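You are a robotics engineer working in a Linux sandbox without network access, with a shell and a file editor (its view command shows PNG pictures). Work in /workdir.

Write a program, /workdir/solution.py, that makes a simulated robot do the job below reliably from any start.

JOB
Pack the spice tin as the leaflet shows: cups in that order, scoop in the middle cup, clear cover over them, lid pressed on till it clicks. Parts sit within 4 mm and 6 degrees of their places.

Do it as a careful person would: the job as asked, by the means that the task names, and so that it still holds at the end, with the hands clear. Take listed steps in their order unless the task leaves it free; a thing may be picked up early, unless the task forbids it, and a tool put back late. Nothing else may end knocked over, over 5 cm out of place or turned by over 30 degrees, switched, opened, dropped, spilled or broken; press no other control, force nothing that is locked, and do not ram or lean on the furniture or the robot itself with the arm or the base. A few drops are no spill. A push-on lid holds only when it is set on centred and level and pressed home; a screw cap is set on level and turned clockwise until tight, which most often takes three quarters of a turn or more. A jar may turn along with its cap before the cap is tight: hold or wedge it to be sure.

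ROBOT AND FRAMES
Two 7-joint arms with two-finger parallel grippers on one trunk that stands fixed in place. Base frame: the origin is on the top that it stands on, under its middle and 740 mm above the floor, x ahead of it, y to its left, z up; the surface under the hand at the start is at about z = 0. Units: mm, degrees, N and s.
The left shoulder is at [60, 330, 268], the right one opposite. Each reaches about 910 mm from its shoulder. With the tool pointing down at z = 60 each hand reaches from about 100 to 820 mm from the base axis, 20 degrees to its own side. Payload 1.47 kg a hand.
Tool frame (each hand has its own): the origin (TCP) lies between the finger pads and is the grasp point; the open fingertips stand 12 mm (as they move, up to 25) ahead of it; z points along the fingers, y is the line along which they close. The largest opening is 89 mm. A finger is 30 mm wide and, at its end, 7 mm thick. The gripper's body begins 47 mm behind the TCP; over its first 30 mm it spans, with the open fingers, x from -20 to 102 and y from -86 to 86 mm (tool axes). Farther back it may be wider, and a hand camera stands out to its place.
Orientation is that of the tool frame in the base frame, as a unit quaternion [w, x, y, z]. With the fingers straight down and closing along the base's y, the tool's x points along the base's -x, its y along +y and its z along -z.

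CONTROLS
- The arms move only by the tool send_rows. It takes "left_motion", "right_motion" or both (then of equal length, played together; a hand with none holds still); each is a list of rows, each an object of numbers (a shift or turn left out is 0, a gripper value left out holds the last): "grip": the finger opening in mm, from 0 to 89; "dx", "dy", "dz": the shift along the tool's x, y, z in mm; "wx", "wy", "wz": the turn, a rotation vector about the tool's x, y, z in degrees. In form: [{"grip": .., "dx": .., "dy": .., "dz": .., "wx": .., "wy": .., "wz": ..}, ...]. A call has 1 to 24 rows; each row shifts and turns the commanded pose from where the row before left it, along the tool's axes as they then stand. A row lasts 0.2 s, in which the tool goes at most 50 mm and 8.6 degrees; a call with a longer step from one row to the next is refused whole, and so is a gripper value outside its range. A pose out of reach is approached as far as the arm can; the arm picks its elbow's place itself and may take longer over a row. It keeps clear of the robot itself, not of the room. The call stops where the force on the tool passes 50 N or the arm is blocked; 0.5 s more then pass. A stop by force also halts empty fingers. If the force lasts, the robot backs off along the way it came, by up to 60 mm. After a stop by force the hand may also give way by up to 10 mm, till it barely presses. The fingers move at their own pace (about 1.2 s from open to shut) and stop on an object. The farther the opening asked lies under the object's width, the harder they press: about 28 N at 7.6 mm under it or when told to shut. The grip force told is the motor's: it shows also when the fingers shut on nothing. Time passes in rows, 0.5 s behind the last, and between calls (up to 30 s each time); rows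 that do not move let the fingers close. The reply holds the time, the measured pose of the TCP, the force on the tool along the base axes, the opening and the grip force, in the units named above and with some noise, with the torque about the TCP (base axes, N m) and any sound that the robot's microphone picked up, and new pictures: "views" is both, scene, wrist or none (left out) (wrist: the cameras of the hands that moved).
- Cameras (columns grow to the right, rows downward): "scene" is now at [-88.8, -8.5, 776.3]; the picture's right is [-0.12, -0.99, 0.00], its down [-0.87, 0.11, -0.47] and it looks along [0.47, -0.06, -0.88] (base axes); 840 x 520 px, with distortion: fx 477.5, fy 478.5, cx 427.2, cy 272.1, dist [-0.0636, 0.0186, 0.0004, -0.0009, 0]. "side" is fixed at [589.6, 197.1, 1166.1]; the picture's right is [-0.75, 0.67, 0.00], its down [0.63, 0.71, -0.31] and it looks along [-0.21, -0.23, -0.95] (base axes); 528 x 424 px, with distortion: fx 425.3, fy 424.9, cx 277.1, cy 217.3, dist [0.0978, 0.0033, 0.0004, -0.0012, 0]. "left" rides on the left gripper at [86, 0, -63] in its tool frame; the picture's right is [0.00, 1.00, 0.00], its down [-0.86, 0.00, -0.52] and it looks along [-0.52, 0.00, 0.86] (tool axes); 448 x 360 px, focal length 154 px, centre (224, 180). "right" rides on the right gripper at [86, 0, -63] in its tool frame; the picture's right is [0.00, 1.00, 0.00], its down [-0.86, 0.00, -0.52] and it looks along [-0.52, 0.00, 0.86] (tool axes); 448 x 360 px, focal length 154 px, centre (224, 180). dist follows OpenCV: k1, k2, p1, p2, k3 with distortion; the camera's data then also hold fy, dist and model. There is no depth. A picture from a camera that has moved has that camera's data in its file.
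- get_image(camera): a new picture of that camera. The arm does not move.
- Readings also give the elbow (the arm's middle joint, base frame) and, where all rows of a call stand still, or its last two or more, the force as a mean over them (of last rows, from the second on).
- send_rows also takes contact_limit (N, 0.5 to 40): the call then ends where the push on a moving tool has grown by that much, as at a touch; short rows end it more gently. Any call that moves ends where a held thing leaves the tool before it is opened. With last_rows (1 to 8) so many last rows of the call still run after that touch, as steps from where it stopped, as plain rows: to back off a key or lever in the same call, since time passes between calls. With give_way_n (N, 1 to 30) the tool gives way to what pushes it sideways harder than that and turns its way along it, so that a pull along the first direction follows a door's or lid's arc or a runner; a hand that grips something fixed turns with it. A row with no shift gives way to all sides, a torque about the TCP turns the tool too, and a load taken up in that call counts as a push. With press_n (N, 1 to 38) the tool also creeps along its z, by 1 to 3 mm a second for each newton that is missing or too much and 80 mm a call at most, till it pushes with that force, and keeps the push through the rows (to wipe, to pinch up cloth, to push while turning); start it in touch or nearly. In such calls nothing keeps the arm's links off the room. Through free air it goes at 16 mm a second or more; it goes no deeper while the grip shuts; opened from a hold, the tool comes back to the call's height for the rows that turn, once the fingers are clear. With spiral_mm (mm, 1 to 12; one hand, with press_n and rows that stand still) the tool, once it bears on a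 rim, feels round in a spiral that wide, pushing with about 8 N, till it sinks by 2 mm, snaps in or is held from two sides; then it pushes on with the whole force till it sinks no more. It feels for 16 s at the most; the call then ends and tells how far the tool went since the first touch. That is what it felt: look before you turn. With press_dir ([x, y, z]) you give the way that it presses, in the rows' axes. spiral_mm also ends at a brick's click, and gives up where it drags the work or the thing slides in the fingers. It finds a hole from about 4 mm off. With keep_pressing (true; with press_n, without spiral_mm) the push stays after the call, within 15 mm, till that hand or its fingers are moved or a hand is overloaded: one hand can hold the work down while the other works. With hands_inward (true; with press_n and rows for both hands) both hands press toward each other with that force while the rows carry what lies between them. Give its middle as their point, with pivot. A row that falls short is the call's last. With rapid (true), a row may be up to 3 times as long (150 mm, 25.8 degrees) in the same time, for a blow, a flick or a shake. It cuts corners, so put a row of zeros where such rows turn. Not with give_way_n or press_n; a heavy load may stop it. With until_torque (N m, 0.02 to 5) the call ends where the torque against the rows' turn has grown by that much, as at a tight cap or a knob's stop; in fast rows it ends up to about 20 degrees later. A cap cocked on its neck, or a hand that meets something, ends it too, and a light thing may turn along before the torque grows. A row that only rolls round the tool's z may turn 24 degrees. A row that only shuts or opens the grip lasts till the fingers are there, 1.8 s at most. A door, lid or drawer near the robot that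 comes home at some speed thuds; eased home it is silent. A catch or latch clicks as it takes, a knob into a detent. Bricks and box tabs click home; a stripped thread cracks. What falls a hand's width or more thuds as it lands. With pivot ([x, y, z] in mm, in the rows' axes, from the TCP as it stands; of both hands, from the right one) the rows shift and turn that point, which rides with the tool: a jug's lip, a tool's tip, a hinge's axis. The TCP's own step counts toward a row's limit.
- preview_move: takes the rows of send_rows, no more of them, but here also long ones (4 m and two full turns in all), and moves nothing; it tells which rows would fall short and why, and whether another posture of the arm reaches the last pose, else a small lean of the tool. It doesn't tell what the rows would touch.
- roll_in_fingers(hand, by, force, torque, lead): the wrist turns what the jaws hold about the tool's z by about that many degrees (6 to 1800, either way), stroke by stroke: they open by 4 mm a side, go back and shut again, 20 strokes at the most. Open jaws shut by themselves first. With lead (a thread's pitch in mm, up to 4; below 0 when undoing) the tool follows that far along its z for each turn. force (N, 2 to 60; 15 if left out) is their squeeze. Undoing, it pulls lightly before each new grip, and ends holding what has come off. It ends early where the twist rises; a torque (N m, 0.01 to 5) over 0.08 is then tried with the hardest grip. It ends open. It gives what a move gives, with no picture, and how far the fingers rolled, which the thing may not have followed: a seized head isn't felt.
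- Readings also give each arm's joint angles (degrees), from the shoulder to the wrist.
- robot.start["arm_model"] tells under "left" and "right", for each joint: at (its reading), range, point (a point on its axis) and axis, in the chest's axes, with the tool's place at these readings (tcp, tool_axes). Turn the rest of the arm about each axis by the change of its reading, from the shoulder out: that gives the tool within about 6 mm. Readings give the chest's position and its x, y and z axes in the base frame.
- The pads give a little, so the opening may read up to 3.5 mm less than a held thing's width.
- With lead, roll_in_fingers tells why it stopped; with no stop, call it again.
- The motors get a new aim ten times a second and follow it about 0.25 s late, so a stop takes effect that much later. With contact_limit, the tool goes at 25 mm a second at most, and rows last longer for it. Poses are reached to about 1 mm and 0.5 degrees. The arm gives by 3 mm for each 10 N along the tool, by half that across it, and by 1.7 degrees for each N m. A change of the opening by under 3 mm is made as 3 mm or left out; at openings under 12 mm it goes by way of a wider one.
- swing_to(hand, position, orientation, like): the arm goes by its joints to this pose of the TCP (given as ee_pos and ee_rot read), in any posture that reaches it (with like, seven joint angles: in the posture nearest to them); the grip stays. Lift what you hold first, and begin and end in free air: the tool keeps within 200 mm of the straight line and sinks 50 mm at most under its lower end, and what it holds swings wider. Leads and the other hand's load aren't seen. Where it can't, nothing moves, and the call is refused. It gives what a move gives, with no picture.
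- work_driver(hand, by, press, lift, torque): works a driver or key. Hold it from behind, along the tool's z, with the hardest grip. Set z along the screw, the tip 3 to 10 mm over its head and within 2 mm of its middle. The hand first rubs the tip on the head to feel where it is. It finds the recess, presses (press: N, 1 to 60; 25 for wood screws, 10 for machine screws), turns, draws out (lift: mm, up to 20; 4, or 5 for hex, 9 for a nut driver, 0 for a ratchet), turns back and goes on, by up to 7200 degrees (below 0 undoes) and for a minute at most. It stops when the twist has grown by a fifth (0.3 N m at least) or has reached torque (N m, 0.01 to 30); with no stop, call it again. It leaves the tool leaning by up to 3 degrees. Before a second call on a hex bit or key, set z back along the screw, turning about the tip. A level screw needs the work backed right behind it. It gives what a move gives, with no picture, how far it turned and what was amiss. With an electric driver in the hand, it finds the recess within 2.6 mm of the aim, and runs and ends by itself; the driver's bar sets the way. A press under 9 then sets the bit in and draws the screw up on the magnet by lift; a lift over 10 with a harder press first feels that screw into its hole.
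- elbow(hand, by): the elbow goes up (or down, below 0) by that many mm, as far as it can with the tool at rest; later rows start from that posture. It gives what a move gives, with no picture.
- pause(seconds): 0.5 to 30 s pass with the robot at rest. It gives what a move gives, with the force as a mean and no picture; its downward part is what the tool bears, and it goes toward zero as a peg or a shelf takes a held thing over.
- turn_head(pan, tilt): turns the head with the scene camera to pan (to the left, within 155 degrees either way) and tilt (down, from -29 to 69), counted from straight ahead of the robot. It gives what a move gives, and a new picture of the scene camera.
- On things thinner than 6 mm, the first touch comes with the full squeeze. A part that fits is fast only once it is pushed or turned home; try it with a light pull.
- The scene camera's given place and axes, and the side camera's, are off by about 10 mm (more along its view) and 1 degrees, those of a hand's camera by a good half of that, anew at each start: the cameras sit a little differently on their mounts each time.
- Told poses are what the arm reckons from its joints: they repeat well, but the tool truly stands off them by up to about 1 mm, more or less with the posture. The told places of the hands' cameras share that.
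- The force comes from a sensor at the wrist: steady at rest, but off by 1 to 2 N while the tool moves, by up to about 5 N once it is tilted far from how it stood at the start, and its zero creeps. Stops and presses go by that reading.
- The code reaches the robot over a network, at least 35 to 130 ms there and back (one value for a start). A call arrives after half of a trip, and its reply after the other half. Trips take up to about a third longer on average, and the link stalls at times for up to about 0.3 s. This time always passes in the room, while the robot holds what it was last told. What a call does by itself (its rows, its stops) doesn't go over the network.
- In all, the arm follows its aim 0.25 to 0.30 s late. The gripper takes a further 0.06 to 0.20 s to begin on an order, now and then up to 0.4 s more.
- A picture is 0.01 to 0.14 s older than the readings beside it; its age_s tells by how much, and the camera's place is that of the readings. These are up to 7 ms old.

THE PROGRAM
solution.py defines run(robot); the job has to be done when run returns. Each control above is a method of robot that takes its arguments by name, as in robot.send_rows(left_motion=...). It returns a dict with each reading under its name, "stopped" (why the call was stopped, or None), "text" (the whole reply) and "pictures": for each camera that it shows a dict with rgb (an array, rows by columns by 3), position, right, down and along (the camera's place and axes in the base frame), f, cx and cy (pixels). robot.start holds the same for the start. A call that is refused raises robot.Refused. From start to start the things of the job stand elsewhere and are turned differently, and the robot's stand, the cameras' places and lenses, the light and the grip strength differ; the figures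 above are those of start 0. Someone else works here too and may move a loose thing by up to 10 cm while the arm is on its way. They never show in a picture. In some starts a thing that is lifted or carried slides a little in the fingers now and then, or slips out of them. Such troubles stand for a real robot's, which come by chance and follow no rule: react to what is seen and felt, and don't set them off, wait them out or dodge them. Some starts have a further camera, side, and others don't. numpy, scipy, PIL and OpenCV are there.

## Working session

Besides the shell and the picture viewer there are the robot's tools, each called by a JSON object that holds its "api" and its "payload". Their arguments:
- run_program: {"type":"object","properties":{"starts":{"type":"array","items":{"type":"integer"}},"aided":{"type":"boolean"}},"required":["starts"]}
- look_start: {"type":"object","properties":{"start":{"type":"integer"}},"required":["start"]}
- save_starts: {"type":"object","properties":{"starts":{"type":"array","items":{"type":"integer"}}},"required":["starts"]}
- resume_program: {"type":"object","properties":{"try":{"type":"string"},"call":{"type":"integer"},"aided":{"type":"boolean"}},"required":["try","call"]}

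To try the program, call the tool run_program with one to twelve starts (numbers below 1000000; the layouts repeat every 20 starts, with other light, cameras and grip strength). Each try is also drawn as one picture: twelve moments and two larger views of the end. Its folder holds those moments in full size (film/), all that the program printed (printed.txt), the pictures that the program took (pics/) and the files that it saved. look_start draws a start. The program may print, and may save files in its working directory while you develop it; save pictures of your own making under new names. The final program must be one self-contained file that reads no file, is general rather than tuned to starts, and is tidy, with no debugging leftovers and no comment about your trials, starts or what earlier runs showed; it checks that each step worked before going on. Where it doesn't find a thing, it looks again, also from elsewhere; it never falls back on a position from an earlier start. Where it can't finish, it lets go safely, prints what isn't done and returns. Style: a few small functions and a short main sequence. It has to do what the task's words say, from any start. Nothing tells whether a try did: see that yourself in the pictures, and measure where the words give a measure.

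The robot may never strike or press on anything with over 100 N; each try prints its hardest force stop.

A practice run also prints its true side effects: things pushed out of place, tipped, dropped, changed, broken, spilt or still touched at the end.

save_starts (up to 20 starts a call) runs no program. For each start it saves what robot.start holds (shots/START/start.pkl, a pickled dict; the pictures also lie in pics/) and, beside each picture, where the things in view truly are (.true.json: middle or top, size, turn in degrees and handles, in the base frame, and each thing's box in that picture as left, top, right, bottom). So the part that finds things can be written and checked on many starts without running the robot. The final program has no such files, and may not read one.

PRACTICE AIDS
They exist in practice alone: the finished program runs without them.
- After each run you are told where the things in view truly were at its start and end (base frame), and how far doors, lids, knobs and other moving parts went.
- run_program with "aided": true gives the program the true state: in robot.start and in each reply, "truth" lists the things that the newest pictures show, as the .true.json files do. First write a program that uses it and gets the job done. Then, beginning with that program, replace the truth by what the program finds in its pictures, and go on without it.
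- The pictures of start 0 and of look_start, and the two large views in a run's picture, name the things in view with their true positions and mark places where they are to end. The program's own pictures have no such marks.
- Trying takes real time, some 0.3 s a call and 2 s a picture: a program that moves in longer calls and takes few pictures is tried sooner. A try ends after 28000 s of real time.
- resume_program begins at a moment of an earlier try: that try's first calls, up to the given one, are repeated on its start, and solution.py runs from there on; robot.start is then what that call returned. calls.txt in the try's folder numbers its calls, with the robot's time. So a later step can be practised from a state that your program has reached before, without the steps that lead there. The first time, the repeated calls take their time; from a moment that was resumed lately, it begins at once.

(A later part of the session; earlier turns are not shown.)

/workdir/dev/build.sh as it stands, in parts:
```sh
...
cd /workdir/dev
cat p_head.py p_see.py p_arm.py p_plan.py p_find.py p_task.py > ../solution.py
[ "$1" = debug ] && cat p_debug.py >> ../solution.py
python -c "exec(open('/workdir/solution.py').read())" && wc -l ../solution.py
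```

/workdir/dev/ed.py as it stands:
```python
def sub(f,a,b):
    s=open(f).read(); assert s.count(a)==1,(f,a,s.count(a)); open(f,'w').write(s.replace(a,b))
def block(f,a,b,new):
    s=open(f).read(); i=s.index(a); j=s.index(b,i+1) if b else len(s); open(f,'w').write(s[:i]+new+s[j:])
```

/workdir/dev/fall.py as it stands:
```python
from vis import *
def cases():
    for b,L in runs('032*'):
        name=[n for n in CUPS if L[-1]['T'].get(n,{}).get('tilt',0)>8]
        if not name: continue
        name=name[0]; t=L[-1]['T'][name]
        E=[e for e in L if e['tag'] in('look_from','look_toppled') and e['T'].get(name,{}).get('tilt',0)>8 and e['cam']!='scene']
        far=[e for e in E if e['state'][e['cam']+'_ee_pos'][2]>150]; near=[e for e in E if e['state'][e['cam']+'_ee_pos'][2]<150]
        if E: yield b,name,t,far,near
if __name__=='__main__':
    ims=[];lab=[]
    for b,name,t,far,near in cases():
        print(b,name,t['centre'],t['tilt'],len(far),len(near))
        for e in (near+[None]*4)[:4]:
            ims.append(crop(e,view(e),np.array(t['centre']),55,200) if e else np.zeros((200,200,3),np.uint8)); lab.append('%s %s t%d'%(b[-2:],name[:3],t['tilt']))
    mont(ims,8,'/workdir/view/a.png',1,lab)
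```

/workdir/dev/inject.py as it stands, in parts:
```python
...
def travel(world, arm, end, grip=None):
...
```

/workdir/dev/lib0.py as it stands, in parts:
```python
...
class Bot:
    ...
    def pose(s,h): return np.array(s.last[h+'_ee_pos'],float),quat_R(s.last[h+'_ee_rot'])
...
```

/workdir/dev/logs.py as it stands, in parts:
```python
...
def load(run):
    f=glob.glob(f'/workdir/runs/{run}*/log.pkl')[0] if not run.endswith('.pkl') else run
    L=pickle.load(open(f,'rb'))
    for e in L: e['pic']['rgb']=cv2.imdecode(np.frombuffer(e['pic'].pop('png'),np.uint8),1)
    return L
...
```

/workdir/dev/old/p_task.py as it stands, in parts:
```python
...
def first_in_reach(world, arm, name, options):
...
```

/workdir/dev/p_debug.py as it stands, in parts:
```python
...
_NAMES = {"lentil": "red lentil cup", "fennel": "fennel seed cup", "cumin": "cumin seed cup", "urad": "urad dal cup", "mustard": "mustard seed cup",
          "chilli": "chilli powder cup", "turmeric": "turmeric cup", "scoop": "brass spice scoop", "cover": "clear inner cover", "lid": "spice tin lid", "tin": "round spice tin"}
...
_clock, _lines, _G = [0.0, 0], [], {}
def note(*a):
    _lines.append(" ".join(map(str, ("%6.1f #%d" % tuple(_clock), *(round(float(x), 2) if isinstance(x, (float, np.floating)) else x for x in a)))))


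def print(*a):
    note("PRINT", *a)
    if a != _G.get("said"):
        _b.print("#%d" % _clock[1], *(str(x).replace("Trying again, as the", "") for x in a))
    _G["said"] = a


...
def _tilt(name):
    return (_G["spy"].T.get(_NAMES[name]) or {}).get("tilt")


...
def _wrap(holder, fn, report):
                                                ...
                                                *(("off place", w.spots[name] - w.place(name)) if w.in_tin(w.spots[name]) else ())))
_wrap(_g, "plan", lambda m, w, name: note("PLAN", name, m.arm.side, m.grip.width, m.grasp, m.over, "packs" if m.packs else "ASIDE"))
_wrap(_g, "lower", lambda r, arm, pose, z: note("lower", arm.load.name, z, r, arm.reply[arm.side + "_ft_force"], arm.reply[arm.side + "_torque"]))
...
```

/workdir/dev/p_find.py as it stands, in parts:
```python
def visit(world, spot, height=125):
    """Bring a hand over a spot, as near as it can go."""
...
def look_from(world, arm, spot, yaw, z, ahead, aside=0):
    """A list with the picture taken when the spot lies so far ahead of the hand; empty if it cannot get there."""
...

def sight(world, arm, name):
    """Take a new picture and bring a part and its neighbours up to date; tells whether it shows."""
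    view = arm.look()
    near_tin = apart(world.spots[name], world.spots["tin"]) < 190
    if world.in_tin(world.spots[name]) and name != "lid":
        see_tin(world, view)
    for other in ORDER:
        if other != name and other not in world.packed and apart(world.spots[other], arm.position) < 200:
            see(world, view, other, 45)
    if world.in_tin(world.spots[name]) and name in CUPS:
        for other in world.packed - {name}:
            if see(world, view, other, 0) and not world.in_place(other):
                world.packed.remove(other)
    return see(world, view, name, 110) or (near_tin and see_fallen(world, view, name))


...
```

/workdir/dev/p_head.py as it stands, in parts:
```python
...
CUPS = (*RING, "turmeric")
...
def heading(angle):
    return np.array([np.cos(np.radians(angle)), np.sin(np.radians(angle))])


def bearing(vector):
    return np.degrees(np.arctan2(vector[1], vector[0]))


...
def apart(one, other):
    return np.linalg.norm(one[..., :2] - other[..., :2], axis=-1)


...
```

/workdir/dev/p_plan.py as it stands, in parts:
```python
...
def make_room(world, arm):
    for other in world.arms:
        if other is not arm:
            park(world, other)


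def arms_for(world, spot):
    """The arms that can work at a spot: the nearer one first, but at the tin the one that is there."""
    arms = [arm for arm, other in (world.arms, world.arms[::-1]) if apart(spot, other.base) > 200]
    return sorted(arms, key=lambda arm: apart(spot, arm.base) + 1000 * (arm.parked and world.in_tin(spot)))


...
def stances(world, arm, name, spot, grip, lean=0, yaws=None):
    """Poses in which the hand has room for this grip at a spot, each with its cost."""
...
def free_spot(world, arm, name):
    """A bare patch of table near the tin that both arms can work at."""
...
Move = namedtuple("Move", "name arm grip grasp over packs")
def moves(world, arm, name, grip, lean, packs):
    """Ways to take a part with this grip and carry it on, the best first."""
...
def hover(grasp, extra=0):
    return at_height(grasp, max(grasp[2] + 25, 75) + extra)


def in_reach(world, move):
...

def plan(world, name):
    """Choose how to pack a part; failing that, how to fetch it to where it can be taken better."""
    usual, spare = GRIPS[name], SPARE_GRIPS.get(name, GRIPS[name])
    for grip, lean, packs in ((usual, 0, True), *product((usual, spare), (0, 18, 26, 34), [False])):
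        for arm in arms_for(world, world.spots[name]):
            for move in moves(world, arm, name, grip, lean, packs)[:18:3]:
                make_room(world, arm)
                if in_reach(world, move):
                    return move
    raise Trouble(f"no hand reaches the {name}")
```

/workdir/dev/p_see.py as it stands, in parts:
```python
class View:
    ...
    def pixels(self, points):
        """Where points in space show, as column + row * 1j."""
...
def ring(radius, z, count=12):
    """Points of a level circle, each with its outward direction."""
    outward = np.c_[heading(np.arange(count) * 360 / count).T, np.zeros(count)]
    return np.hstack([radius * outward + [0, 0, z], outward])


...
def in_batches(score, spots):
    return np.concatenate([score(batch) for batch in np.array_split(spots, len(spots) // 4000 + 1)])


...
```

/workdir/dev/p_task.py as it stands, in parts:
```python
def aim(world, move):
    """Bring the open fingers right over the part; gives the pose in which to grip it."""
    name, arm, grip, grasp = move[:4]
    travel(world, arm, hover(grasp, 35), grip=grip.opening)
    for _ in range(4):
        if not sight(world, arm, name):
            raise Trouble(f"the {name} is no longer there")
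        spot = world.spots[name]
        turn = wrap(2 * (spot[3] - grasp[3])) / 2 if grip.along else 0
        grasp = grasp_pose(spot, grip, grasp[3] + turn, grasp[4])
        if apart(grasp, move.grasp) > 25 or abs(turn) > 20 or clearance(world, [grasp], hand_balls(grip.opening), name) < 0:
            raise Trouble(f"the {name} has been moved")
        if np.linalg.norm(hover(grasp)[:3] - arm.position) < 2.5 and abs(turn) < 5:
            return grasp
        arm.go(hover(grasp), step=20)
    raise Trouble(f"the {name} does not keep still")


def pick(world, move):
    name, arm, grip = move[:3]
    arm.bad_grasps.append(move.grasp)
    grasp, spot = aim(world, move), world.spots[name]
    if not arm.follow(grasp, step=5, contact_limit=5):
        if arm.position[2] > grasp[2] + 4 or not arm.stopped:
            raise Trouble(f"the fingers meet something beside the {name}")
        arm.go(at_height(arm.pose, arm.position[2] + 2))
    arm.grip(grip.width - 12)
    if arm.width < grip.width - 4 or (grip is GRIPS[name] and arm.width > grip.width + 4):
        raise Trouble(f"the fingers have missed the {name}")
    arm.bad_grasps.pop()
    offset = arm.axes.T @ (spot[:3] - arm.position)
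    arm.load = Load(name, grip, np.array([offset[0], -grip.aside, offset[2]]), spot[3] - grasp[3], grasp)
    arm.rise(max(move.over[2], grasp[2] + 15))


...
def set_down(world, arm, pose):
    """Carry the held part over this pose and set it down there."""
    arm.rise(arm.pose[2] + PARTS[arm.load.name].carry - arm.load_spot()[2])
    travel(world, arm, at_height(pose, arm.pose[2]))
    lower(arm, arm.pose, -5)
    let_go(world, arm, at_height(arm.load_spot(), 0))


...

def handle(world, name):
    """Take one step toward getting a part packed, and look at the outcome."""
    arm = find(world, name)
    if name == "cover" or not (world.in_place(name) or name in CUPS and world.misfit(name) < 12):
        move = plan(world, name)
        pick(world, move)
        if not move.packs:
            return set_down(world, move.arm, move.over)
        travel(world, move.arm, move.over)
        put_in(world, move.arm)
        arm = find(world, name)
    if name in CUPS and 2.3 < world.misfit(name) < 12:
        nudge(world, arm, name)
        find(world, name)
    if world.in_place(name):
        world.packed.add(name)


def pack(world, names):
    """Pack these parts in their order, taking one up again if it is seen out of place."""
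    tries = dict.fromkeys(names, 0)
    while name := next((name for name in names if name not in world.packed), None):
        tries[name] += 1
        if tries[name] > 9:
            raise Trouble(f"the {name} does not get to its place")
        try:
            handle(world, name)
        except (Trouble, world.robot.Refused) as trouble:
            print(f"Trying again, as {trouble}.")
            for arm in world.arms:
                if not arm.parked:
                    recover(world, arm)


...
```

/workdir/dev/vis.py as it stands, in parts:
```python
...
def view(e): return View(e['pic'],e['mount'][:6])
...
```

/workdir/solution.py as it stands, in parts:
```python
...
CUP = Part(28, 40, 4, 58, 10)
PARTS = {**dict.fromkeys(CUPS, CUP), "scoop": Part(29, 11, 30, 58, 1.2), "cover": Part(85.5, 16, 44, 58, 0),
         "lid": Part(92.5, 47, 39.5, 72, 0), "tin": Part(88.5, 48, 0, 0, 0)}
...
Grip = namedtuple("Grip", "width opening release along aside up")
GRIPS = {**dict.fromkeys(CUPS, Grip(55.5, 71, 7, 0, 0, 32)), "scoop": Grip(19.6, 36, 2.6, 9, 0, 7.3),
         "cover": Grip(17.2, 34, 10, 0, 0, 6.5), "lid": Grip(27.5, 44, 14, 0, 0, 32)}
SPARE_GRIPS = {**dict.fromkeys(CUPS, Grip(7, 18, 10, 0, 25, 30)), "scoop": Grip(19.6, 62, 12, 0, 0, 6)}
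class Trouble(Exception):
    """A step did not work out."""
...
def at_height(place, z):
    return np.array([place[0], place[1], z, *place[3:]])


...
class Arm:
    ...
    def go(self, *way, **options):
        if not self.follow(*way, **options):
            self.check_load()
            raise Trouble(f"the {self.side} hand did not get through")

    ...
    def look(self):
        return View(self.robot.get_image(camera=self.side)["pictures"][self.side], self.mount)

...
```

View /workdir/view/a.png

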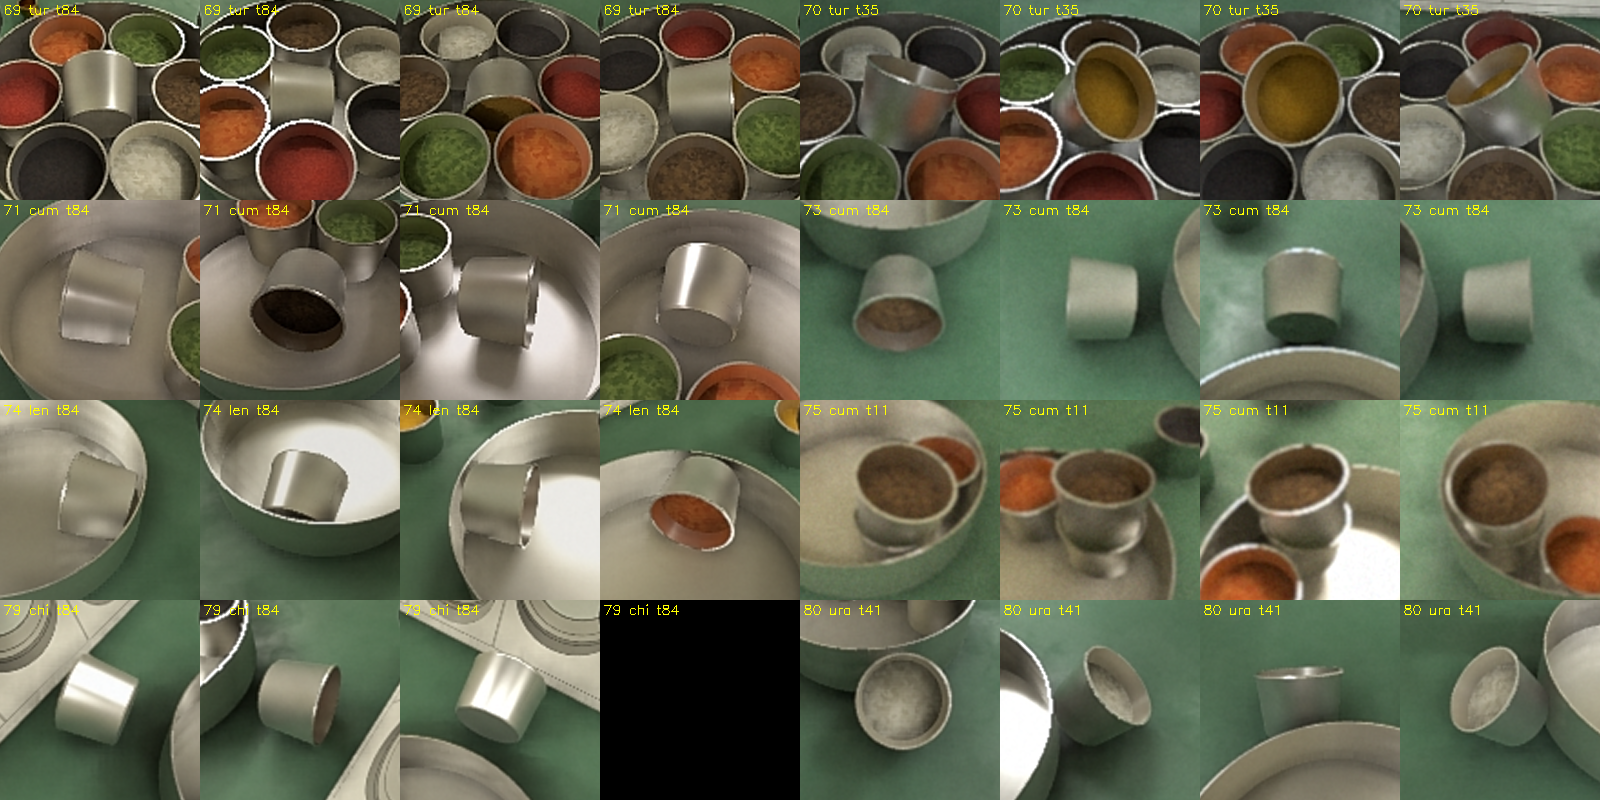

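```bash
cd /workdir/dev; cat >> p_see.py <<'EOF'


# A cup's outline runs along the near half of one end, a flank, the other end, a flank and the far half of the first end.
TURNS = np.r_[0:180:8j, [180] * 3, 180:0:8j, [0] * 3, 0:-180:8j]
DEPTHS = np.r_[[0] * 7, 0:40:5j, [40] * 6, 40:0:5j, [0] * 7]
FROM_MOUTH, FROM_FOOT = (np.c_[((27.8 - depths / 10) * heading(TURNS)).T, -depths] for depths in (DEPTHS, 40 - DEPTHS))


def unit(vectors):
    return vectors / np.linalg.norm(vectors, axis=-1, keepdims=True)


def edge_field(view, known_rims):
    """The way that edges run at each pixel, as a vector at twice their angle; known rims are left out."""
    tones = cv2.GaussianBlur(view.tones, (0, 0), 0.8)
    squares = (((cv2.Scharr(tones, -1, 0, 1) - 1j * cv2.Scharr(tones, -1, 1, 0)) / 32) ** 2).mean(axis=-1)
    field = np.float32(np.dstack([squares.real, squares.imag]) / (np.abs(squares)[..., None] + 0.03 ** 2))
    lines = [np.int32(np.c_[pixels.real, pixels.imag] * 16) for pixels in map(view.pixels, known_rims)]
    return cv2.polylines(field, lines, True, (0, 0), 4, shift=4)


def outline_score(view, field, cups):
    """How well edges run along the outlines of these cups, each given by the middle of its mouth and its axis."""
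    mouth, axis = cups[:, :3], cups[:, 3:]
    across = unit(np.cross(axis, view.position - mouth))
    mouth_shows = (axis * (view.position - mouth)).sum(axis=1)[:, None, None] > 0
    line = view.pixels(mouth[:, None] + np.where(mouth_shows, FROM_MOUTH, FROM_FOOT) @ np.stack([across, np.cross(across, axis), axis], axis=1))
    middles, squares = (line[:, 1:] + line[:, :-1]) / 2, np.diff(line) ** 2
    edges = cv2.remap(field, middles.real, middles.imag, cv2.INTER_LINEAR)
    return ((edges[..., 0] * squares.real + edges[..., 1] * squares.imag) / (np.abs(squares) + 1)).mean(axis=1)


def underside(cups):
    sine = np.hypot(cups[:, 3], cups[:, 4])
    return cups[:, 2] - np.maximum(40 * cups[:, 5] + 24 * sine, 28 * sine)


def fit_cup(views, known_rims, spot, count=100000):
    """The mouth and axis of a cup that stands, leans or lies near a spot, and its score: the best guesses breed."""
    chance, fields = np.random.default_rng(0), [edge_field(view, known_rims) for view in views]
    cosine, sine = heading(np.minimum(chance.uniform(0, 130, count), 84))
    cups = np.c_[spot[:2] + chance.uniform(-140, 140, (count, 2)), np.zeros(count), (sine * heading(chance.uniform(0, 360, count))).T, cosine]
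    cups[:, 2] = np.maximum(2, chance.uniform(-20, 50, count) * (cosine > 0.11)) - underside(cups)
    for blur, keep in ((3, 2000), (2.5, 1000), (2, 500), (1.5, 200), (1, 50), (0.7, 10), (0.5, 1)):
        blurred = [cv2.GaussianBlur(field, (0, 0), blur) for field in fields]
        scores = in_batches(lambda some: np.mean([outline_score(*seen, some) for seen in zip(views, blurred)], axis=0), cups)
        scores -= np.abs(underside(cups) - 24.5) > 27.5
        best = cups[np.argsort(-scores)[:keep]]
        cups = np.vstack([best, best.repeat(20000 // keep, axis=0) + chance.normal(0, blur, (20000, 6)) * [1, 1, 1, 0.04, 0.04, 0.04]])
        cups[:, 3:] = unit(cups[:, 3:])
    return best[0, :3], best[0, 3:], scores.max()
EOF
cat > f2.py <<'EOF'
from fall import *
import vis,time
def known_rims(e,name):
    K=[ring(27.3,39.5,32)[:,:3]+s[:3] for n,s in e['spots'].items() if n in CUPS and n!=name]
    return K+[ring(88,48,64)[:,:3]+e['spots']['tin'][:3]]
o=vis.outline_score
for b,name,t,far,near in cases():
    e=far[0]; c=e['spots'][name]; V=[view(e) for e in far]; t0=time.time()
    vis.outline_score=o
    m,a,s=fit_cup(V,known_rims(e,name),c)
    print(b[-2:],name[:3],'err',m-20*a-t['centre'],'tilt %.0f/%d'%(np.degrees(np.arccos(a[2])),t['tilt']),'head %.0f'%bearing(a),'score %.2f'%s,'%.0fs'%(time.time()-t0),'away %.0f'%apart(m,c),end=' | ')
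    vis.outline_score=lambda v,f,cups:o(v,f,cups)-(np.linalg.norm(cups[:,:3]-20*cups[:,3:]-t['centre'],axis=1)<45)
    m,a,s=fit_cup(V,known_rims(e,name),c)
    near=min(e['T'],key=lambda n: 1e9 if n in('leaflet',) else np.hypot(*(np.array(e['T'][n]['centre'])-m)[:2]))
    print('false %.2f'%s,m,'tilt %.0f'%np.degrees(np.arccos(a[2])),near)
EOF
python f2.py
```

```text
69 tur err [ 0.37 -1.29 -2.29] tilt 83/84 head -89 score 0.38 2s away 24 | false 0.27 [325.3  104.7   42.04] tilt 15 urad
70 tur err [ 2.3   0.35 -2.03] tilt 33/35 head 57 score 0.48 1s away 12 | false 0.33 [478.9  -17.47  85.33] tilt 72 chilli
71 cum err [ 0.41 -0.66 -0.53] tilt 83/84 head 98 score 0.45 1s away 58 | false 0.36 [122.37 -83.64  41.13] tilt 8 turmeric
73 cum err [-1.22  1.27 -1.19] tilt 83/84 head 171 score 0.52 2s away 98 | false 0.24 [198.5  -74.84  64.49] tilt 37 scoop
74 len err [-0.7   0.79 -1.76] tilt 84/84 head 130 score 0.50 1s away 20 | false 0.30 [ 414.11 -382.5    40.72] tilt 10 turmeric
75 cum err [ 0.68  0.   -1.71] tilt 13/11 head -90 score 0.48 1s away 59 | false 0.34 [101.51 282.2   57.11] tilt 41 tin
79 chi err [ 0.02  0.81 -2.18] tilt 84/84 head 7 score 0.63 1s away 101 | false 0.42 [535.12  98.44  78.88] tilt 14 chilli
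80 ura err [-0.2  -0.8  -1.15] tilt 37/41 head 94 score 0.57 1s away 59 | false 0.33 [ 392.64 -128.24   42.9 ] tilt 11 lentil
```

```bash
cd /workdir/dev; cat ed.py; python - <<'EOF'
from ed import *
sub('p_task.py','''def pick(world, move):
    name, arm, grip = move[:3]
    arm.bad_grasps.append(move.grasp)
    grasp, spot = aim(world, move), world.spots[name]
    if not''','''def pick(world, move, by_sight=True):
    name, arm, grip, grasp = move[:4]
    arm.bad_grasps.append(grasp)
    travel(world, arm, hover(grasp, 35), grip=grip.opening)
    grasp = aim(world, move) if by_sight else grasp
    arm.go(hover(grasp), step=20)
    if not''')
sub('p_task.py','''    travel(world, arm, hover(grasp, 35), grip=grip.opening)
    for _ in range(4):
        if not sight''','''    for _ in range(4):
        if not sight''')
sub('p_task.py','''    offset = arm.axes.T @ (spot[:3] - arm.position)
''','''    spot = world.spots[name]
    offset = arm.axes.T @ (spot[:3] - arm.position)
''')
sub('p_task.py','''def handle(world, name):''','''def stand_up(world, name):
    """Look at a cup from all sides; if it has toppled, set it upright in the open."""
    for _ in range(3):
        mouth, axis, score = see_all_round(world, name)
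        if score < 0.36 or axis[2] > 0.95:
            return
        world.spots[name] = np.append(mouth - CUP.height * axis, 0)
        move = first_in_reach(world, rescues(world, name, mouth, axis))
        pick(world, move, by_sight=False)
        set_down(world, move.arm, move.over)


def handle(world, name):''')
sub('p_task.py','''    tries = dict.fromkeys(names, 0)
''','''    tries, troubled = dict.fromkeys(names, 0), None
''')
sub('p_task.py','''            handle(world, name)
        except (Trouble, world.robot.Refused) as trouble:
            print(f"Trying again, as {trouble}.")
''','''            if troubled in CUPS:
                stand_up(world, troubled)
            handle(world, name)
            troubled = None
        except (Trouble, world.robot.Refused) as trouble:
            print(f"Trying again, as {trouble}.")
            troubled = name
''')
sub('p_find.py','''def sight(world, arm, name):''','''def see_all_round(world, name):
    """The mouth and axis of a cup that may have toppled, and their score."""
    spot = world.spots[name]
    arm = visit(world, spot, 190)
    views, out = [arm.look()], bearing(spot[:2] - arm.base)
    for winding in sorted((-135, -45, 45, 135), reverse=arm.pose[3] > out):
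        views += look_from(world, arm, spot, out + winding, 170, -25)
    rims = [ring(PARTS[other].radius - 0.6, PARTS[other].height, 64)[:, :3] + world.spots[other][:3] for other in {*CUPS, "tin"} - {name}]
    return fit_cup(views, rims, spot)


def sight(world, arm, name):''')
block('p_plan.py','def plan(world, name):',None,'') if False else None
s=open('p_plan.py').read()
s=s[:s.index('def plan(world, name):')]+'''def first_in_reach(world, options):
    for move in options:
        make_room(world, move.arm)
        if in_reach(world, move):
            return move
    raise Trouble("no hand gets a grip on it")


def plans(world, name):
    """Ways to pack a part; after them, ways to fetch it to where it can be taken better."""
    usual, spare = GRIPS[name], SPARE_GRIPS.get(name, GRIPS[name])
    for grip, lean, packs in ((usual, 0, True), *product((usual, spare), (0, 18, 26, 34), [False])):
        for arm in arms_for(world, world.spots[name]):
            yield from moves(world, arm, name, grip, lean, packs)[:18:3]


def rescues(world, name, mouth, axis):
    """Ways to take a toppled cup by its flanks and tip it upright; after them, by its ends, to lay it in the open."""
    spot, tilt = np.append(mouth, bearing(axis)), np.degrees(np.arccos(axis[2]))
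    by_flanks, by_ends = Grip(55.5, 67, 14, -tilt / 10, 0, -8), Grip(40, 53, 14, -20, 0, -2)
    for grip, turn, lean in [(by_flanks, 0, -min(tilt, 55)), (by_ends, 90, 0), (by_ends, -90, 0)][:1 + 2 * (tilt > 70)]:
        for arm in arms_for(world, spot):
            goal = free_spot(world, arm, name)
            ends = stances(world, arm, name, goal, GRIPS[name], lean)
            ends.sort(key=lambda end: end[0] + abs(end[1][3] - bearing(goal[:2] - arm.base)))
            for (_, grasp), (_, end) in product(stances(world, arm, name, spot, grip, 0, [spot[3] + turn]), ends[:12:2]):
                yield Move(name, arm, grip, grasp, at_height(end, end[2] + CUP.carry), False)
'''
open('p_plan.py','w').write(s)
sub('p_task.py','move = plan(world, name)','move = first_in_reach(world, plans(world, name))')
sub('p_debug.py','''_wrap(_g, "plan", lambda m, w, name: note("PLAN", name,''','''_wrap(_g, "see_all_round", lambda r, w, name: note("ALLROUND", name, "err", r[0] - 20 * r[1] - _G["spy"].T[_NAMES[name]]["centre"], "mouth", r[0], "tilt", np.degrees(np.arccos(r[1][2])), _tilt(name), "head", bearing(r[1]), "score", r[2]))
_wrap(_g, "first_in_reach", lambda m, w, options: note("PLAN", m.name,''')
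EOF
cat > x_topple.py <<'EOF'


DROPPED, MOST, CHANCE = CUPS, 7, 1


def after_drop(world, arm):
    if _tilt(arm.load.name) > 15:
        _G["drops"] = 99
EOF
grep -n "arm.go(hover" p_task.py; ./build.sh debug; cat inject.py x_topple.py >> ../solution.py
```

```text
def sub(f,a,b):
    s=open(f).read(); assert s.count(a)==1,(f,a,s.count(a)); open(f,'w').write(s.replace(a,b))
def block(f,a,b,new):
    s=open(f).read(); i=s.index(a); j=s.index(b,i+1) if b else len(s); open(f,'w').write(s[:i]+new+s[j:])
16:        arm.go(hover(grasp), step=20)
25:    arm.go(hover(grasp), step=20)
1170 ../solution.py
```

{"api": "run_program", "payload": {"starts": [69,70,71,72,73,74,75,79,80], "aided": true}}

```text
start 69: the program ran to its end; ended at 653 s after 543 calls; force stops 0; side effects: none; picture: runs/033_start69/film.png
truly, at the start (base frame, mm): round spice tin middle [340.0, 50.0, 24.0], turned -90.0 degrees; turmeric cup middle [426.0, 199.0, 20.0], turned -13.0 degrees; chilli powder cup middle [197.0, 453.0, 20.0], turned -116.0 degrees; mustard seed cup middle [425.0, -161.0, 20.0], turned -137.0 degrees; urad dal cup middle [103.0, 76.0, 20.0], turned -132.0 degrees; cumin seed cup middle [189.0, -30.0, 20.0], turned -137.0 degrees; fennel seed cup middle [287.0, -124.0, 20.0], turned 17.0 degrees; red lentil cup middle [234.0, 193.0, 20.0], turned 153.0 degrees; brass spice scoop middle [414.0, -81.0, 6.0], turned 126.0 degrees; clear inner cover middle [461.0, 408.0, 8.0], turned -151.0 degrees; spice tin lid middle [400.0, -348.0, 24.0], turned -80.0 degrees; leaflet middle [639.0, 52.0, 133.0], turned -89.0 degrees
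truly, at the end (base frame, mm): round spice tin middle [338.0, 48.0, 24.0], turned -90.0 degrees; turmeric cup middle [338.0, 48.0, 24.0], turned 23.0 degrees; chilli powder cup middle [396.0, 48.0, 24.0], turned 169.0 degrees; mustard seed cup middle [366.0, 100.0, 24.0], turned -138.0 degrees; urad dal cup middle [310.0, 97.0, 24.0], turned 171.0 degrees; cumin seed cup middle [281.0, 48.0, 24.0], turned -138.0 degrees; fennel seed cup middle [311.0, -1.0, 24.0], turned 16.0 degrees; red lentil cup middle [367.0, -2.0, 24.0], turned -162.0 degrees; brass spice scoop middle [339.0, 46.0, 36.0], turned -89.0 degrees; clear inner cover middle [338.0, 48.0, 52.0], turned -150.0 degrees; spice tin lid middle [338.0, 48.0, 63.0], turned -81.0 degrees
DROP turmeric at r 115 -> r 121 away 37 z 20.0 tilt 0
#264  turmeric has left the fingers.
DROP turmeric at r 60 -> r 59 away 19 z 50.0 tilt 0
DROP turmeric at r 29 -> r 33 away 34 z 64.0 tilt 0
DROP turmeric at r 17 -> r 3 away 4 z 47.0 tilt 38
#543 GOOD len 0.3, fen 1.9, cum 0.5, ura 1.1, mus 2.3, chi 0.5, tur 0.0, sco 2.2 +1deg, cov 0.0, lid 0.0 turn 0
END t 653 cpu 27.8

start 70: the program ran to its end; ended at 779 s after 613 calls; force stops 0; side effects: none; picture: runs/033_start70/film.png
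truly, at the start (base frame, mm): round spice tin middle [324.0, -58.0, 24.0], turned -82.0 degrees; turmeric cup middle [133.0, -131.0, 20.0], turned -154.0 degrees; chilli powder cup middle [147.0, -34.0, 20.0], turned 49.0 degrees; mustard seed cup middle [273.0, -307.0, 20.0], turned 43.0 degrees; urad dal cup middle [85.0, 83.0, 20.0], turned -4.0 degrees; cumin seed cup middle [407.0, -260.0, 20.0], turned 173.0 degrees; fennel seed cup middle [237.0, 180.0, 20.0], turned 48.0 degrees; red lentil cup middle [23.0, 213.0, 20.0], turned 49.0 degrees; brass spice scoop middle [165.0, -316.0, 6.0], turned 160.0 degrees; clear inner cover middle [342.0, 384.0, 8.0], turned -129.0 degrees; spice tin lid middle [407.0, -525.0, 24.0], turned -140.0 degrees; leaflet middle [573.0, -63.0, 133.0], turned -93.0 degrees
truly, at the end (base frame, mm): round spice tin middle [263.0, -91.0, 24.0], turned -82.0 degrees; turmeric cup middle [262.0, -91.0, 24.0], turned -52.0 degrees; chilli powder cup middle [320.0, -89.0, 24.0], turned -124.0 degrees; mustard seed cup middle [292.0, -41.0, 24.0], turned 43.0 degrees; urad dal cup middle [234.0, -41.0, 24.0], turned -80.0 degrees; cumin seed cup middle [204.0, -91.0, 24.0], turned -143.0 degrees; fennel seed cup middle [234.0, -141.0, 24.0], turned 48.0 degrees; red lentil cup middle [292.0, -142.0, 24.0], turned 54.0 degrees; brass spice scoop middle [264.0, -91.0, 36.0], turned -90.0 degrees; clear inner cover middle [264.0, -91.0, 52.0], turned -127.0 degrees; spice tin lid middle [263.0, -91.0, 63.0], turned -140.0 degrees
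#109  lentil has left the fingers.
DROP turmeric at r 23 -> r 41 away 41 z 64.0 tilt 0
#333  turmeric has left the fingers.
DROP turmeric at r 20 -> r 32 away 32 z 64.0 tilt 0
DROP turmeric at r 16 -> r 2 away 3 z 47.0 tilt 37
#494  right hand did not get through.
#613 GOOD len 1.2, fen 0.3, cum 1.5, ura 0.3, mus 0.3, chi 2.1, tur 1.0, sco 1.0 +0deg, cov 1.0, lid 0.0 turn 0
END t 779 cpu 32.6

start 71: the program ran to its end; ended at 626 s after 490 calls; force stops 0; side effects: none; picture: runs/033_start71/film.png
truly, at the start (base frame, mm): round spice tin middle [289.0, 55.0, 24.0], turned -87.0 degrees; turmeric cup middle [126.0, -86.0, 20.0], turned 67.0 degrees; chilli powder cup middle [135.0, 123.0, 20.0], turned 114.0 degrees; mustard seed cup middle [190.0, -209.0, 20.0], turned -155.0 degrees; urad dal cup middle [44.0, 193.0, 20.0], turned -83.0 degrees; cumin seed cup middle [262.0, -364.0, 20.0], turned -59.0 degrees; fennel seed cup middle [443.0, 200.0, 20.0], turned -105.0 degrees; red lentil cup middle [264.0, 328.0, 20.0], turned -153.0 degrees; brass spice scoop middle [310.0, -83.0, 6.0], turned -78.0 degrees; clear inner cover middle [377.0, 470.0, 8.0], turned 0.0 degrees; spice tin lid middle [508.0, -295.0, 24.0], turned -100.0 degrees; leaflet middle [603.0, 76.0, 133.0], turned -90.0 degrees
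truly, at the end (base frame, mm): round spice tin middle [288.0, 53.0, 24.0], turned -87.0 degrees; turmeric cup middle [289.0, 52.0, 24.0], turned 62.0 degrees; chilli powder cup middle [345.0, 54.0, 24.0], turned 114.0 degrees; mustard seed cup middle [315.0, 105.0, 24.0], turned -155.0 degrees; urad dal cup middle [259.0, 103.0, 24.0], turned -85.0 degrees; cumin seed cup middle [230.0, 53.0, 24.0], turned 14.0 degrees; fennel seed cup middle [258.0, 2.0, 24.0], turned -103.0 degrees; red lentil cup middle [317.0, 3.0, 24.0], turned -153.0 degrees; brass spice scoop middle [286.0, 53.0, 36.0], turned -95.0 degrees; clear inner cover middle [289.0, 53.0, 52.0], turned -1.0 degrees; spice tin lid middle [288.0, 53.0, 63.0], turned -100.0 degrees
#101  fennel has been moved.
DROP cumin at r 61 -> r 57 away 56 z 60.0 tilt 39
#166  cumin has left the fingers.
#490 GOOD len 0.3, fen 1.7, cum 0.5, ura 0.3, mus 2.8, chi 1.1, tur 1.4, sco 1.2 -5deg, cov 1.0, lid 0.0 turn 0
END t 626 cpu 22.4

start 72: the program ran to its end; ended at 96 s after 70 calls; force stops 0; side effects: none; picture: runs/033_start72/film.png
truly, at the start (base frame, mm): round spice tin middle [339.0, 8.0, 24.0], turned -86.0 degrees; turmeric cup middle [177.0, 69.0, 20.0], turned -70.0 degrees; chilli powder cup middle [368.0, 231.0, 20.0], turned -123.0 degrees; mustard seed cup middle [168.0, -43.0, 20.0], turned 91.0 degrees; urad dal cup middle [333.0, 343.0, 20.0], turned -147.0 degrees; cumin seed cup middle [383.0, -157.0, 20.0], turned -12.0 degrees; fennel seed cup middle [216.0, 181.0, 20.0], turned -121.0 degrees; red lentil cup middle [247.0, 265.0, 20.0], turned 91.0 degrees; brass spice scoop middle [248.0, -274.0, 6.0], turned 121.0 degrees; clear inner cover middle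 [402.0, 518.0, 8.0], turned 106.0 degrees; spice tin lid middle [396.0, -364.0, 24.0], turned 93.0 degrees; leaflet middle [653.0, -38.0, 133.0], turned -89.0 degrees
truly, at the end (base frame, mm): round spice tin middle [339.0, 8.0, 24.0], turned -86.0 degrees; turmeric cup middle [177.0, 69.0, 20.0], turned -70.0 degrees; chilli powder cup middle [368.0, 231.0, 20.0], turned -123.0 degrees; mustard seed cup middle [168.0, -43.0, 20.0], turned 91.0 degrees; urad dal cup middle [333.0, 343.0, 20.0], turned -147.0 degrees; cumin seed cup middle [383.0, -157.0, 20.0], turned -12.0 degrees; fennel seed cup middle [216.0, 181.0, 20.0], turned -121.0 degrees; red lentil cup middle [247.0, 265.0, 20.0], turned 91.0 degrees; brass spice scoop middle [248.0, -274.0, 6.0], turned 121.0 degrees; clear inner cover middle [402.0, 518.0, 8.0], turned 106.0 degrees; spice tin lid middle [396.0, -364.0, 24.0], turned 93.0 degrees
#69 Giving up, as the left camera does not find the tin. Not packed: lentil, fennel, cumin, urad, mustard, chilli, turmeric, scoop, cover, lid.
#70 BAD len 329.7 z-4, fen 241.9 z-4, cum 193.7 z-4, ura 286.1 z-4, mus 223.7 z-4, chi 224.8 z-4, tur 173.1 z-4, sco 310.9 z-30 -149deg, cov 513.9 z-44, lid 376.3 z-40 turn 0
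END t 95 cpu 5.5

start 73: the program ran to its end; ended at 409 s after 341 calls; force stops 0; side effects: none; picture: runs/033_start73/film.png
truly, at the start (base frame, mm): round spice tin middle [387.0, 59.0, 24.0], turned 13.0 degrees; turmeric cup middle [128.0, 26.0, 20.0], turned 133.0 degrees; chilli powder cup middle [283.0, 305.0, 20.0], turned -82.0 degrees; mustard seed cup middle [425.0, -256.0, 20.0], turned 22.0 degrees; urad dal cup middle [119.0, 241.0, 20.0], turned 163.0 degrees; cumin seed cup middle [113.0, -172.0, 20.0], turned -161.0 degrees; fennel seed cup middle [490.0, 273.0, 20.0], turned 152.0 degrees; red lentil cup middle [209.0, 136.0, 20.0], turned 120.0 degrees; brass spice scoop middle [189.0, -170.0, 6.0], turned 25.0 degrees; clear inner cover middle [380.0, 501.0, 8.0], turned -126.0 degrees; spice tin lid middle [352.0, -471.0, 24.0], turned -98.0 degrees; leaflet middle [646.0, -25.0, 133.0], turned -88.0 degrees
truly, at the end (base frame, mm): round spice tin middle [387.0, 59.0, 24.0], turned 13.0 degrees; turmeric cup middle [128.0, 26.0, 20.0], turned 133.0 degrees; chilli powder cup middle [283.0, 305.0, 20.0], turned -82.0 degrees; mustard seed cup middle [425.0, -256.0, 20.0], turned 22.0 degrees; urad dal cup middle [119.0, 241.0, 20.0], turned 163.0 degrees; cumin seed cup middle [329.0, 67.0, 30.0], turned -99.0 degrees; fennel seed cup middle [358.0, 9.0, 24.0], turned 152.0 degrees; red lentil cup middle [416.0, 10.0, 24.0], turned -180.0 degrees; brass spice scoop middle [189.0, -170.0, 6.0], turned 25.0 degrees; clear inner cover middle [380.0, 501.0, 8.0], turned -126.0 degrees; spice tin lid middle [352.0, -471.0, 24.0], turned -98.0 degrees
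DROP cumin at r 140 -> r 145 away 41 z 20.0 tilt 0
#141  cumin has left the fingers.
DROP cumin at r 123 -> r 163 away 63 z 20.0 tilt 0
DROP cumin at r 84 -> r 128 away 72 z 20.0 tilt 0
#243  cumin has been moved.
DROP cumin at r 77 -> r 59 away 7 z 30.0 tilt 84
#280  cumin has left the fingers.
#298 Trying again, as no hand gets a grip on it.
#337 Giving up, as the cumin does not get to its place. Not packed: cumin, urad, mustard, chilli, turmeric, scoop, cover, lid.
#341 BAD len 0.8, fen 0.3, cum 8.0 z-8, ura 273.3 z-4, mus 364.9 z-4, chi 294.3 z-4, tur 261.1 z-4, sco 317.8 z-30 +115deg, cov 442.1 z-44, lid 531.2 z-40 turn 0
END t 409 cpu 22.9

start 74: the program ran to its end; ended at 348 s after 289 calls; force stops 0; side effects: none; picture: runs/033_start74/film.png
truly, at the start (base frame, mm): round spice tin middle [353.0, -220.0, 24.0], turned -88.0 degrees; turmeric cup middle [411.0, -383.0, 20.0], turned 25.0 degrees; chilli powder cup middle [468.0, -17.0, 20.0], turned -97.0 degrees; mustard seed cup middle [299.0, -406.0, 20.0], turned -177.0 degrees; urad dal cup middle [183.0, -80.0, 20.0], turned 140.0 degrees; cumin seed cup middle [141.0, -174.0, 20.0], turned 1.0 degrees; fennel seed cup middle [343.0, -42.0, 20.0], turned -153.0 degrees; red lentil cup middle [345.0, 139.0, 20.0], turned -43.0 degrees; brass spice scoop middle [267.0, -565.0, 6.0], turned 180.0 degrees; clear inner cover middle [197.0, 149.0, 8.0], turned -177.0 degrees; spice tin lid middle [483.0, -641.0, 24.0], turned -60.0 degrees; leaflet middle [636.0, -121.0, 133.0], turned -85.0 degrees
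truly, at the end (base frame, mm): round spice tin middle [353.0, -220.0, 24.0], turned -88.0 degrees; turmeric cup middle [411.0, -383.0, 20.0], turned 25.0 degrees; chilli powder cup middle [468.0, -17.0, 20.0], turned -97.0 degrees; mustard seed cup middle [299.0, -406.0, 20.0], turned -177.0 degrees; urad dal cup middle [183.0, -80.0, 20.0], turned 140.0 degrees; cumin seed cup middle [141.0, -174.0, 20.0], turned 1.0 degrees; fennel seed cup middle [343.0, -42.0, 20.0], turned -153.0 degrees; red lentil cup middle [401.0, -256.0, 30.0], turned -162.0 degrees; brass spice scoop middle [267.0, -565.0, 6.0], turned 180.0 degrees; clear inner cover middle [197.0, 149.0, 8.0], turned -177.0 degrees; spice tin lid middle [483.0, -641.0, 24.0], turned -60.0 degrees
#65  lentil has left the fingers.
DROP lentil at r 129 -> r 155 away 51 z 20.0 tilt 0
DROP lentil at r 124 -> r 119 away 46 z 20.0 tilt 0
DROP lentil at r 134 -> r 119 away 11 z 20.0 tilt 0
DROP lentil at r 83 -> r 60 away 21 z 30.0 tilt 84
#228 Trying again, as no hand gets a grip on it.
#285 Giving up, as the lentil does not get to its place. Not packed: lentil, fennel, cumin, urad, mustard, chilli, turmeric, scoop, cover, lid.
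#289 BAD len 23.7 z-9, fen 228.6 z-4, cum 161.2 z-4, ura 167.6 z-4, mus 249.9 z-4, chi 211.0 z-4, tur 173.0 z-4, sco 362.3 z-30 -90deg, cov 400.6 z-44, lid 440.6 z-40 turn 0
END t 348 cpu 25.3

start 75: the program ran to its end; ended at 629 s after 524 calls; force stops 0; side effects: none; picture: runs/033_start75/film.png
truly, at the start (base frame, mm): round spice tin middle [243.0, 149.0, 24.0], turned 6.0 degrees; turmeric cup middle [473.0, -67.0, 20.0], turned -3.0 degrees; chilli powder cup middle [332.0, 302.0, 20.0], turned -2.0 degrees; mustard seed cup middle [191.0, -20.0, 20.0], turned -8.0 degrees; urad dal cup middle [409.0, 177.0, 20.0], turned 11.0 degrees; cumin seed cup middle [369.0, -61.0, 20.0], turned 87.0 degrees; fennel seed cup middle [448.0, 65.0, 20.0], turned -133.0 degrees; red lentil cup middle [165.0, 397.0, 20.0], turned 65.0 degrees; brass spice scoop middle [250.0, -190.0, 6.0], turned 19.0 degrees; clear inner cover middle [485.0, 630.0, 8.0], turned -30.0 degrees; spice tin lid middle [422.0, -222.0, 24.0], turned -79.0 degrees; leaflet middle [638.0, 189.0, 133.0], turned -86.0 degrees
truly, at the end (base frame, mm): round spice tin middle [243.0, 148.0, 24.0], turned 6.0 degrees; turmeric cup middle [242.0, 149.0, 24.0], turned 10.0 degrees; chilli powder cup middle [301.0, 148.0, 24.0], turned -61.0 degrees; mustard seed cup middle [272.0, 198.0, 24.0], turned -9.0 degrees; urad dal cup middle [214.0, 200.0, 24.0], turned 12.0 degrees; cumin seed cup middle [185.0, 148.0, 24.0], turned -173.0 degrees; fennel seed cup middle [216.0, 98.0, 24.0], turned -133.0 degrees; red lentil cup middle [272.0, 98.0, 24.0], turned 64.0 degrees; brass spice scoop middle [243.0, 149.0, 36.0], turned -90.0 degrees; clear inner cover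 middle [243.0, 149.0, 52.0], turned -27.0 degrees; spice tin lid middle [243.0, 148.0, 63.0], turned -79.0 degrees
DROP cumin at r 134 -> r 116 away 30 z 20.0 tilt 0
#144  cumin has left the fingers.
DROP cumin at r 56 -> r 16 away 57 z 30.0 tilt 84
#303 Trying again, as it found no way there; nothing moved.
#524 GOOD len 0.3, fen 1.8, cum 0.5, ura 2.2, mus 0.3, chi 0.5, tur 1.4, sco 1.0 +0deg, cov 1.0, lid 0.0 turn 0
END t 628 cpu 20.3

start 79: the program ran to its end; ended at 1056 s after 904 calls; force stops 0; side effects: none; picture: runs/033_start79/film.png
truly, at the start (base frame, mm): round spice tin middle [334.0, 197.0, 24.0], turned -2.0 degrees; turmeric cup middle [129.0, 38.0, 20.0], turned 107.0 degrees; chilli powder cup middle [282.0, 336.0, 20.0], turned 89.0 degrees; mustard seed cup middle [334.0, -65.0, 20.0], turned -30.0 degrees; urad dal cup middle [205.0, 351.0, 20.0], turned 94.0 degrees; cumin seed cup middle [168.0, 226.0, 20.0], turned -90.0 degrees; fennel seed cup middle [144.0, 508.0, 20.0], turned -55.0 degrees; red lentil cup middle [409.0, 359.0, 20.0], turned -116.0 degrees; brass spice scoop middle [205.0, -166.0, 6.0], turned 1.0 degrees; clear inner cover middle [443.0, 609.0, 8.0], turned -29.0 degrees; spice tin lid middle [614.0, -117.0, 24.0], turned -30.0 degrees; leaflet middle [620.0, 242.0, 133.0], turned -95.0 degrees
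truly, at the end (base frame, mm): round spice tin middle [334.0, 197.0, 24.0], turned -2.0 degrees; turmeric cup middle [129.0, 38.0, 20.0], turned 107.0 degrees; chilli powder cup middle [474.0, 226.0, 20.0], turned -172.0 degrees; mustard seed cup middle [362.0, 248.0, 24.0], turned -30.0 degrees; urad dal cup middle [305.0, 246.0, 24.0], turned 95.0 degrees; cumin seed cup middle [276.0, 196.0, 24.0], turned -90.0 degrees; fennel seed cup middle [305.0, 146.0, 24.0], turned -55.0 degrees; red lentil cup middle [363.0, 148.0, 24.0], turned -116.0 degrees; brass spice scoop middle [205.0, -166.0, 6.0], turned 1.0 degrees; clear inner cover middle [443.0, 609.0, 8.0], turned -29.0 degrees; spice tin lid middle [614.0, -117.0, 24.0], turned -30.0 degrees
DROP chilli at r 103 -> r 117 away 38 z 20.0 tilt 0
#269  chilli has left the fingers.
DROP chilli at r 133 -> r 137 away 18 z 20.0 tilt 0
#331  chilli has been moved.
DROP chilli at r 82 -> r 143 away 87 z 20.0 tilt 180
#366  chilli has left the fingers.
#470  chilli is nowhere to be seen.
#901 Giving up, as the chilli does not get to its place. Not packed: chilli, turmeric, scoop, cover, lid.
#904 BAD len 0.8, fen 1.2, cum 1.1, ura 0.8, mus 1.4, chi 87.4 z-4, tur 259.4 z-4, sco 396.9 z-30 +91deg, cov 426.2 z-44, lid 420.7 z-40 turn 0
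END t 1056 cpu 42.9

start 80: the program ran to its end; ended at 651 s after 521 calls; force stops 0; side effects: none; picture: runs/033_start80/film.png
truly, at the start (base frame, mm): round spice tin middle [366.0, -75.0, 24.0], turned -102.0 degrees; turmeric cup middle [183.0, -229.0, 20.0], turned -16.0 degrees; chilli powder cup middle [129.0, -114.0, 20.0], turned -146.0 degrees; mustard seed cup middle [171.0, -409.0, 20.0], turned 69.0 degrees; urad dal cup middle [343.0, 134.0, 20.0], turned 117.0 degrees; cumin seed cup middle [322.0, -301.0, 20.0], turned -79.0 degrees; fennel seed cup middle [154.0, 257.0, 20.0], turned 45.0 degrees; red lentil cup middle [432.0, 103.0, 20.0], turned -178.0 degrees; brass spice scoop middle [555.0, -297.0, 6.0], turned -157.0 degrees; clear inner cover middle [483.0, 371.0, 8.0], turned -44.0 degrees; spice tin lid middle [432.0, -475.0, 24.0], turned -20.0 degrees; leaflet middle [623.0, -42.0, 133.0], turned -81.0 degrees
truly, at the end (base frame, mm): round spice tin middle [364.0, -76.0, 24.0], turned -102.0 degrees; turmeric cup middle [365.0, -77.0, 24.0], turned -15.0 degrees; chilli powder cup middle [421.0, -75.0, 24.0], turned -147.0 degrees; mustard seed cup middle [393.0, -26.0, 24.0], turned 67.0 degrees; urad dal cup middle [335.0, -27.0, 24.0], turned -2.0 degrees; cumin seed cup middle [307.0, -76.0, 24.0], turned -76.0 degrees; fennel seed cup middle [335.0, -126.0, 24.0], turned 45.0 degrees; red lentil cup middle [394.0, -127.0, 24.0], turned -178.0 degrees; brass spice scoop middle [365.0, -77.0, 36.0], turned -90.0 degrees; clear inner cover middle [365.0, -75.0, 52.0], turned -42.0 degrees; spice tin lid middle [364.0, -76.0, 63.0], turned -20.0 degrees
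DROP urad at r 157 -> r 118 away 14 z 20.0 tilt 0
#190  urad has left the fingers.
DROP urad at r 87 -> r 139 away 68 z 26.0 tilt 84
#521 GOOD len 1.7, fen 0.3, cum 0.5, ura 0.8, mus 0.3, chi 1.1, tur 1.4, sco 1.4 +0deg, cov 1.4, lid 0.0 turn 0
END t 651 cpu 22.7
```

```bash
cd /workdir; grep -v follow runs/033_start72/notes.txt | cut -c1-200; cd dev; cat logs.py; python logs.py 033_start72 0.7 5 calibrate
```

```text
  13.6 #8 SEARCH {'tin': 32}
  33.3 #24 MOUNT 5 [ 2.5 -3.6 -2.1  0.6  0.7 -0. ] tin err [2.3 0.6 0.  0. ] worst 2.53
  40.5 #28 SEARCH {'tin': 32}
  59.5 #44 MOUNT 5 [ 2.4 -8.3 -2.4 -0.7  0.7  0.2] tin err [2.  1.1 0.  0. ] worst 2.67
  66.6 #48 SEARCH {'tin': 28}
  85.9 #64 MOUNT 5 [ 2.6 -4.1 -2.2  0.4  0.7  0.2] tin err [2.2 0.9 0.  0. ] worst 2.79
  95.1 #69 SEARCH {'tin': 31}
  95.1 #69 PRINT Giving up, as the left camera does not find the tin. Not packed: lentil, fennel, cumin, urad, mustard, chilli, turmeric, scoop, cover, lid.
  95.1 #70 PRINT BAD len 329.7 z-4, fen 241.9 z-4, cum 193.7 z-4, ura 286.1 z-4, mus 223.7 z-4, chi 224.8 z-4, tur 173.1 z-4, sco 310.9 z-30 -149deg, cov 513.9 z-44, lid 376.3 z-40 turn 0
import pickle,glob,cv2,numpy as np,sys
def load(run):
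    f=glob.glob(f'/workdir/runs/{run}*/log.pkl')[0] if not run.endswith('.pkl') else run
    L=pickle.load(open(f,'rb'))
    for e in L: e['pic']['rgb']=cv2.imdecode(np.frombuffer(e['pic'].pop('png'),np.uint8),1)
    return L
def mont(ims,cols,out,sc=1,labels=None):
    ims=[cv2.resize(np.ascontiguousarray(i),None,fx=sc,fy=sc,interpolation=cv2.INTER_CUBIC if sc>=1 else cv2.INTER_AREA) for i in ims]
    if labels:
        for i,l in zip(ims,labels): cv2.putText(i,l,(3,14),0,0.45,(0,255,255),1)
    H=max(i.shape[0] for i in ims);W=max(i.shape[1] for i in ims)
    ims=[cv2.copyMakeBorder(i,0,H-i.shape[0],0,W-i.shape[1],0) for i in ims]
    while len(ims)%cols: ims.append(ims[0]*0)
    cv2.imwrite(out,np.vstack([np.hstack(ims[i:i+cols]) for i in range(0,len(ims),cols)]))
if __name__=='__main__':
    # logs.py run scale cols call,call,...|tagprefix
    L=load(sys.argv[1])
    if len(sys.argv)==2: print([(e['call'],e['tag'],e['cam'][0]) for e in L]); sys.exit()
    sel=sys.argv[4].split(',')
    E=[e for e in L if str(e['call']) in sel or any(not s.isdigit() and e['tag'].startswith(s) for s in sel)]
    mont([e['pic']['rgb'][::-1,::-1,::-1] if e['cam']!='scene' else e['pic']['rgb'][:,:,::-1] for e in E],int(sys.argv[3]),'/workdir/view/a.png',float(sys.argv[2]),['%d %s'%(e['call'],e['tag']) for e in E])
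```

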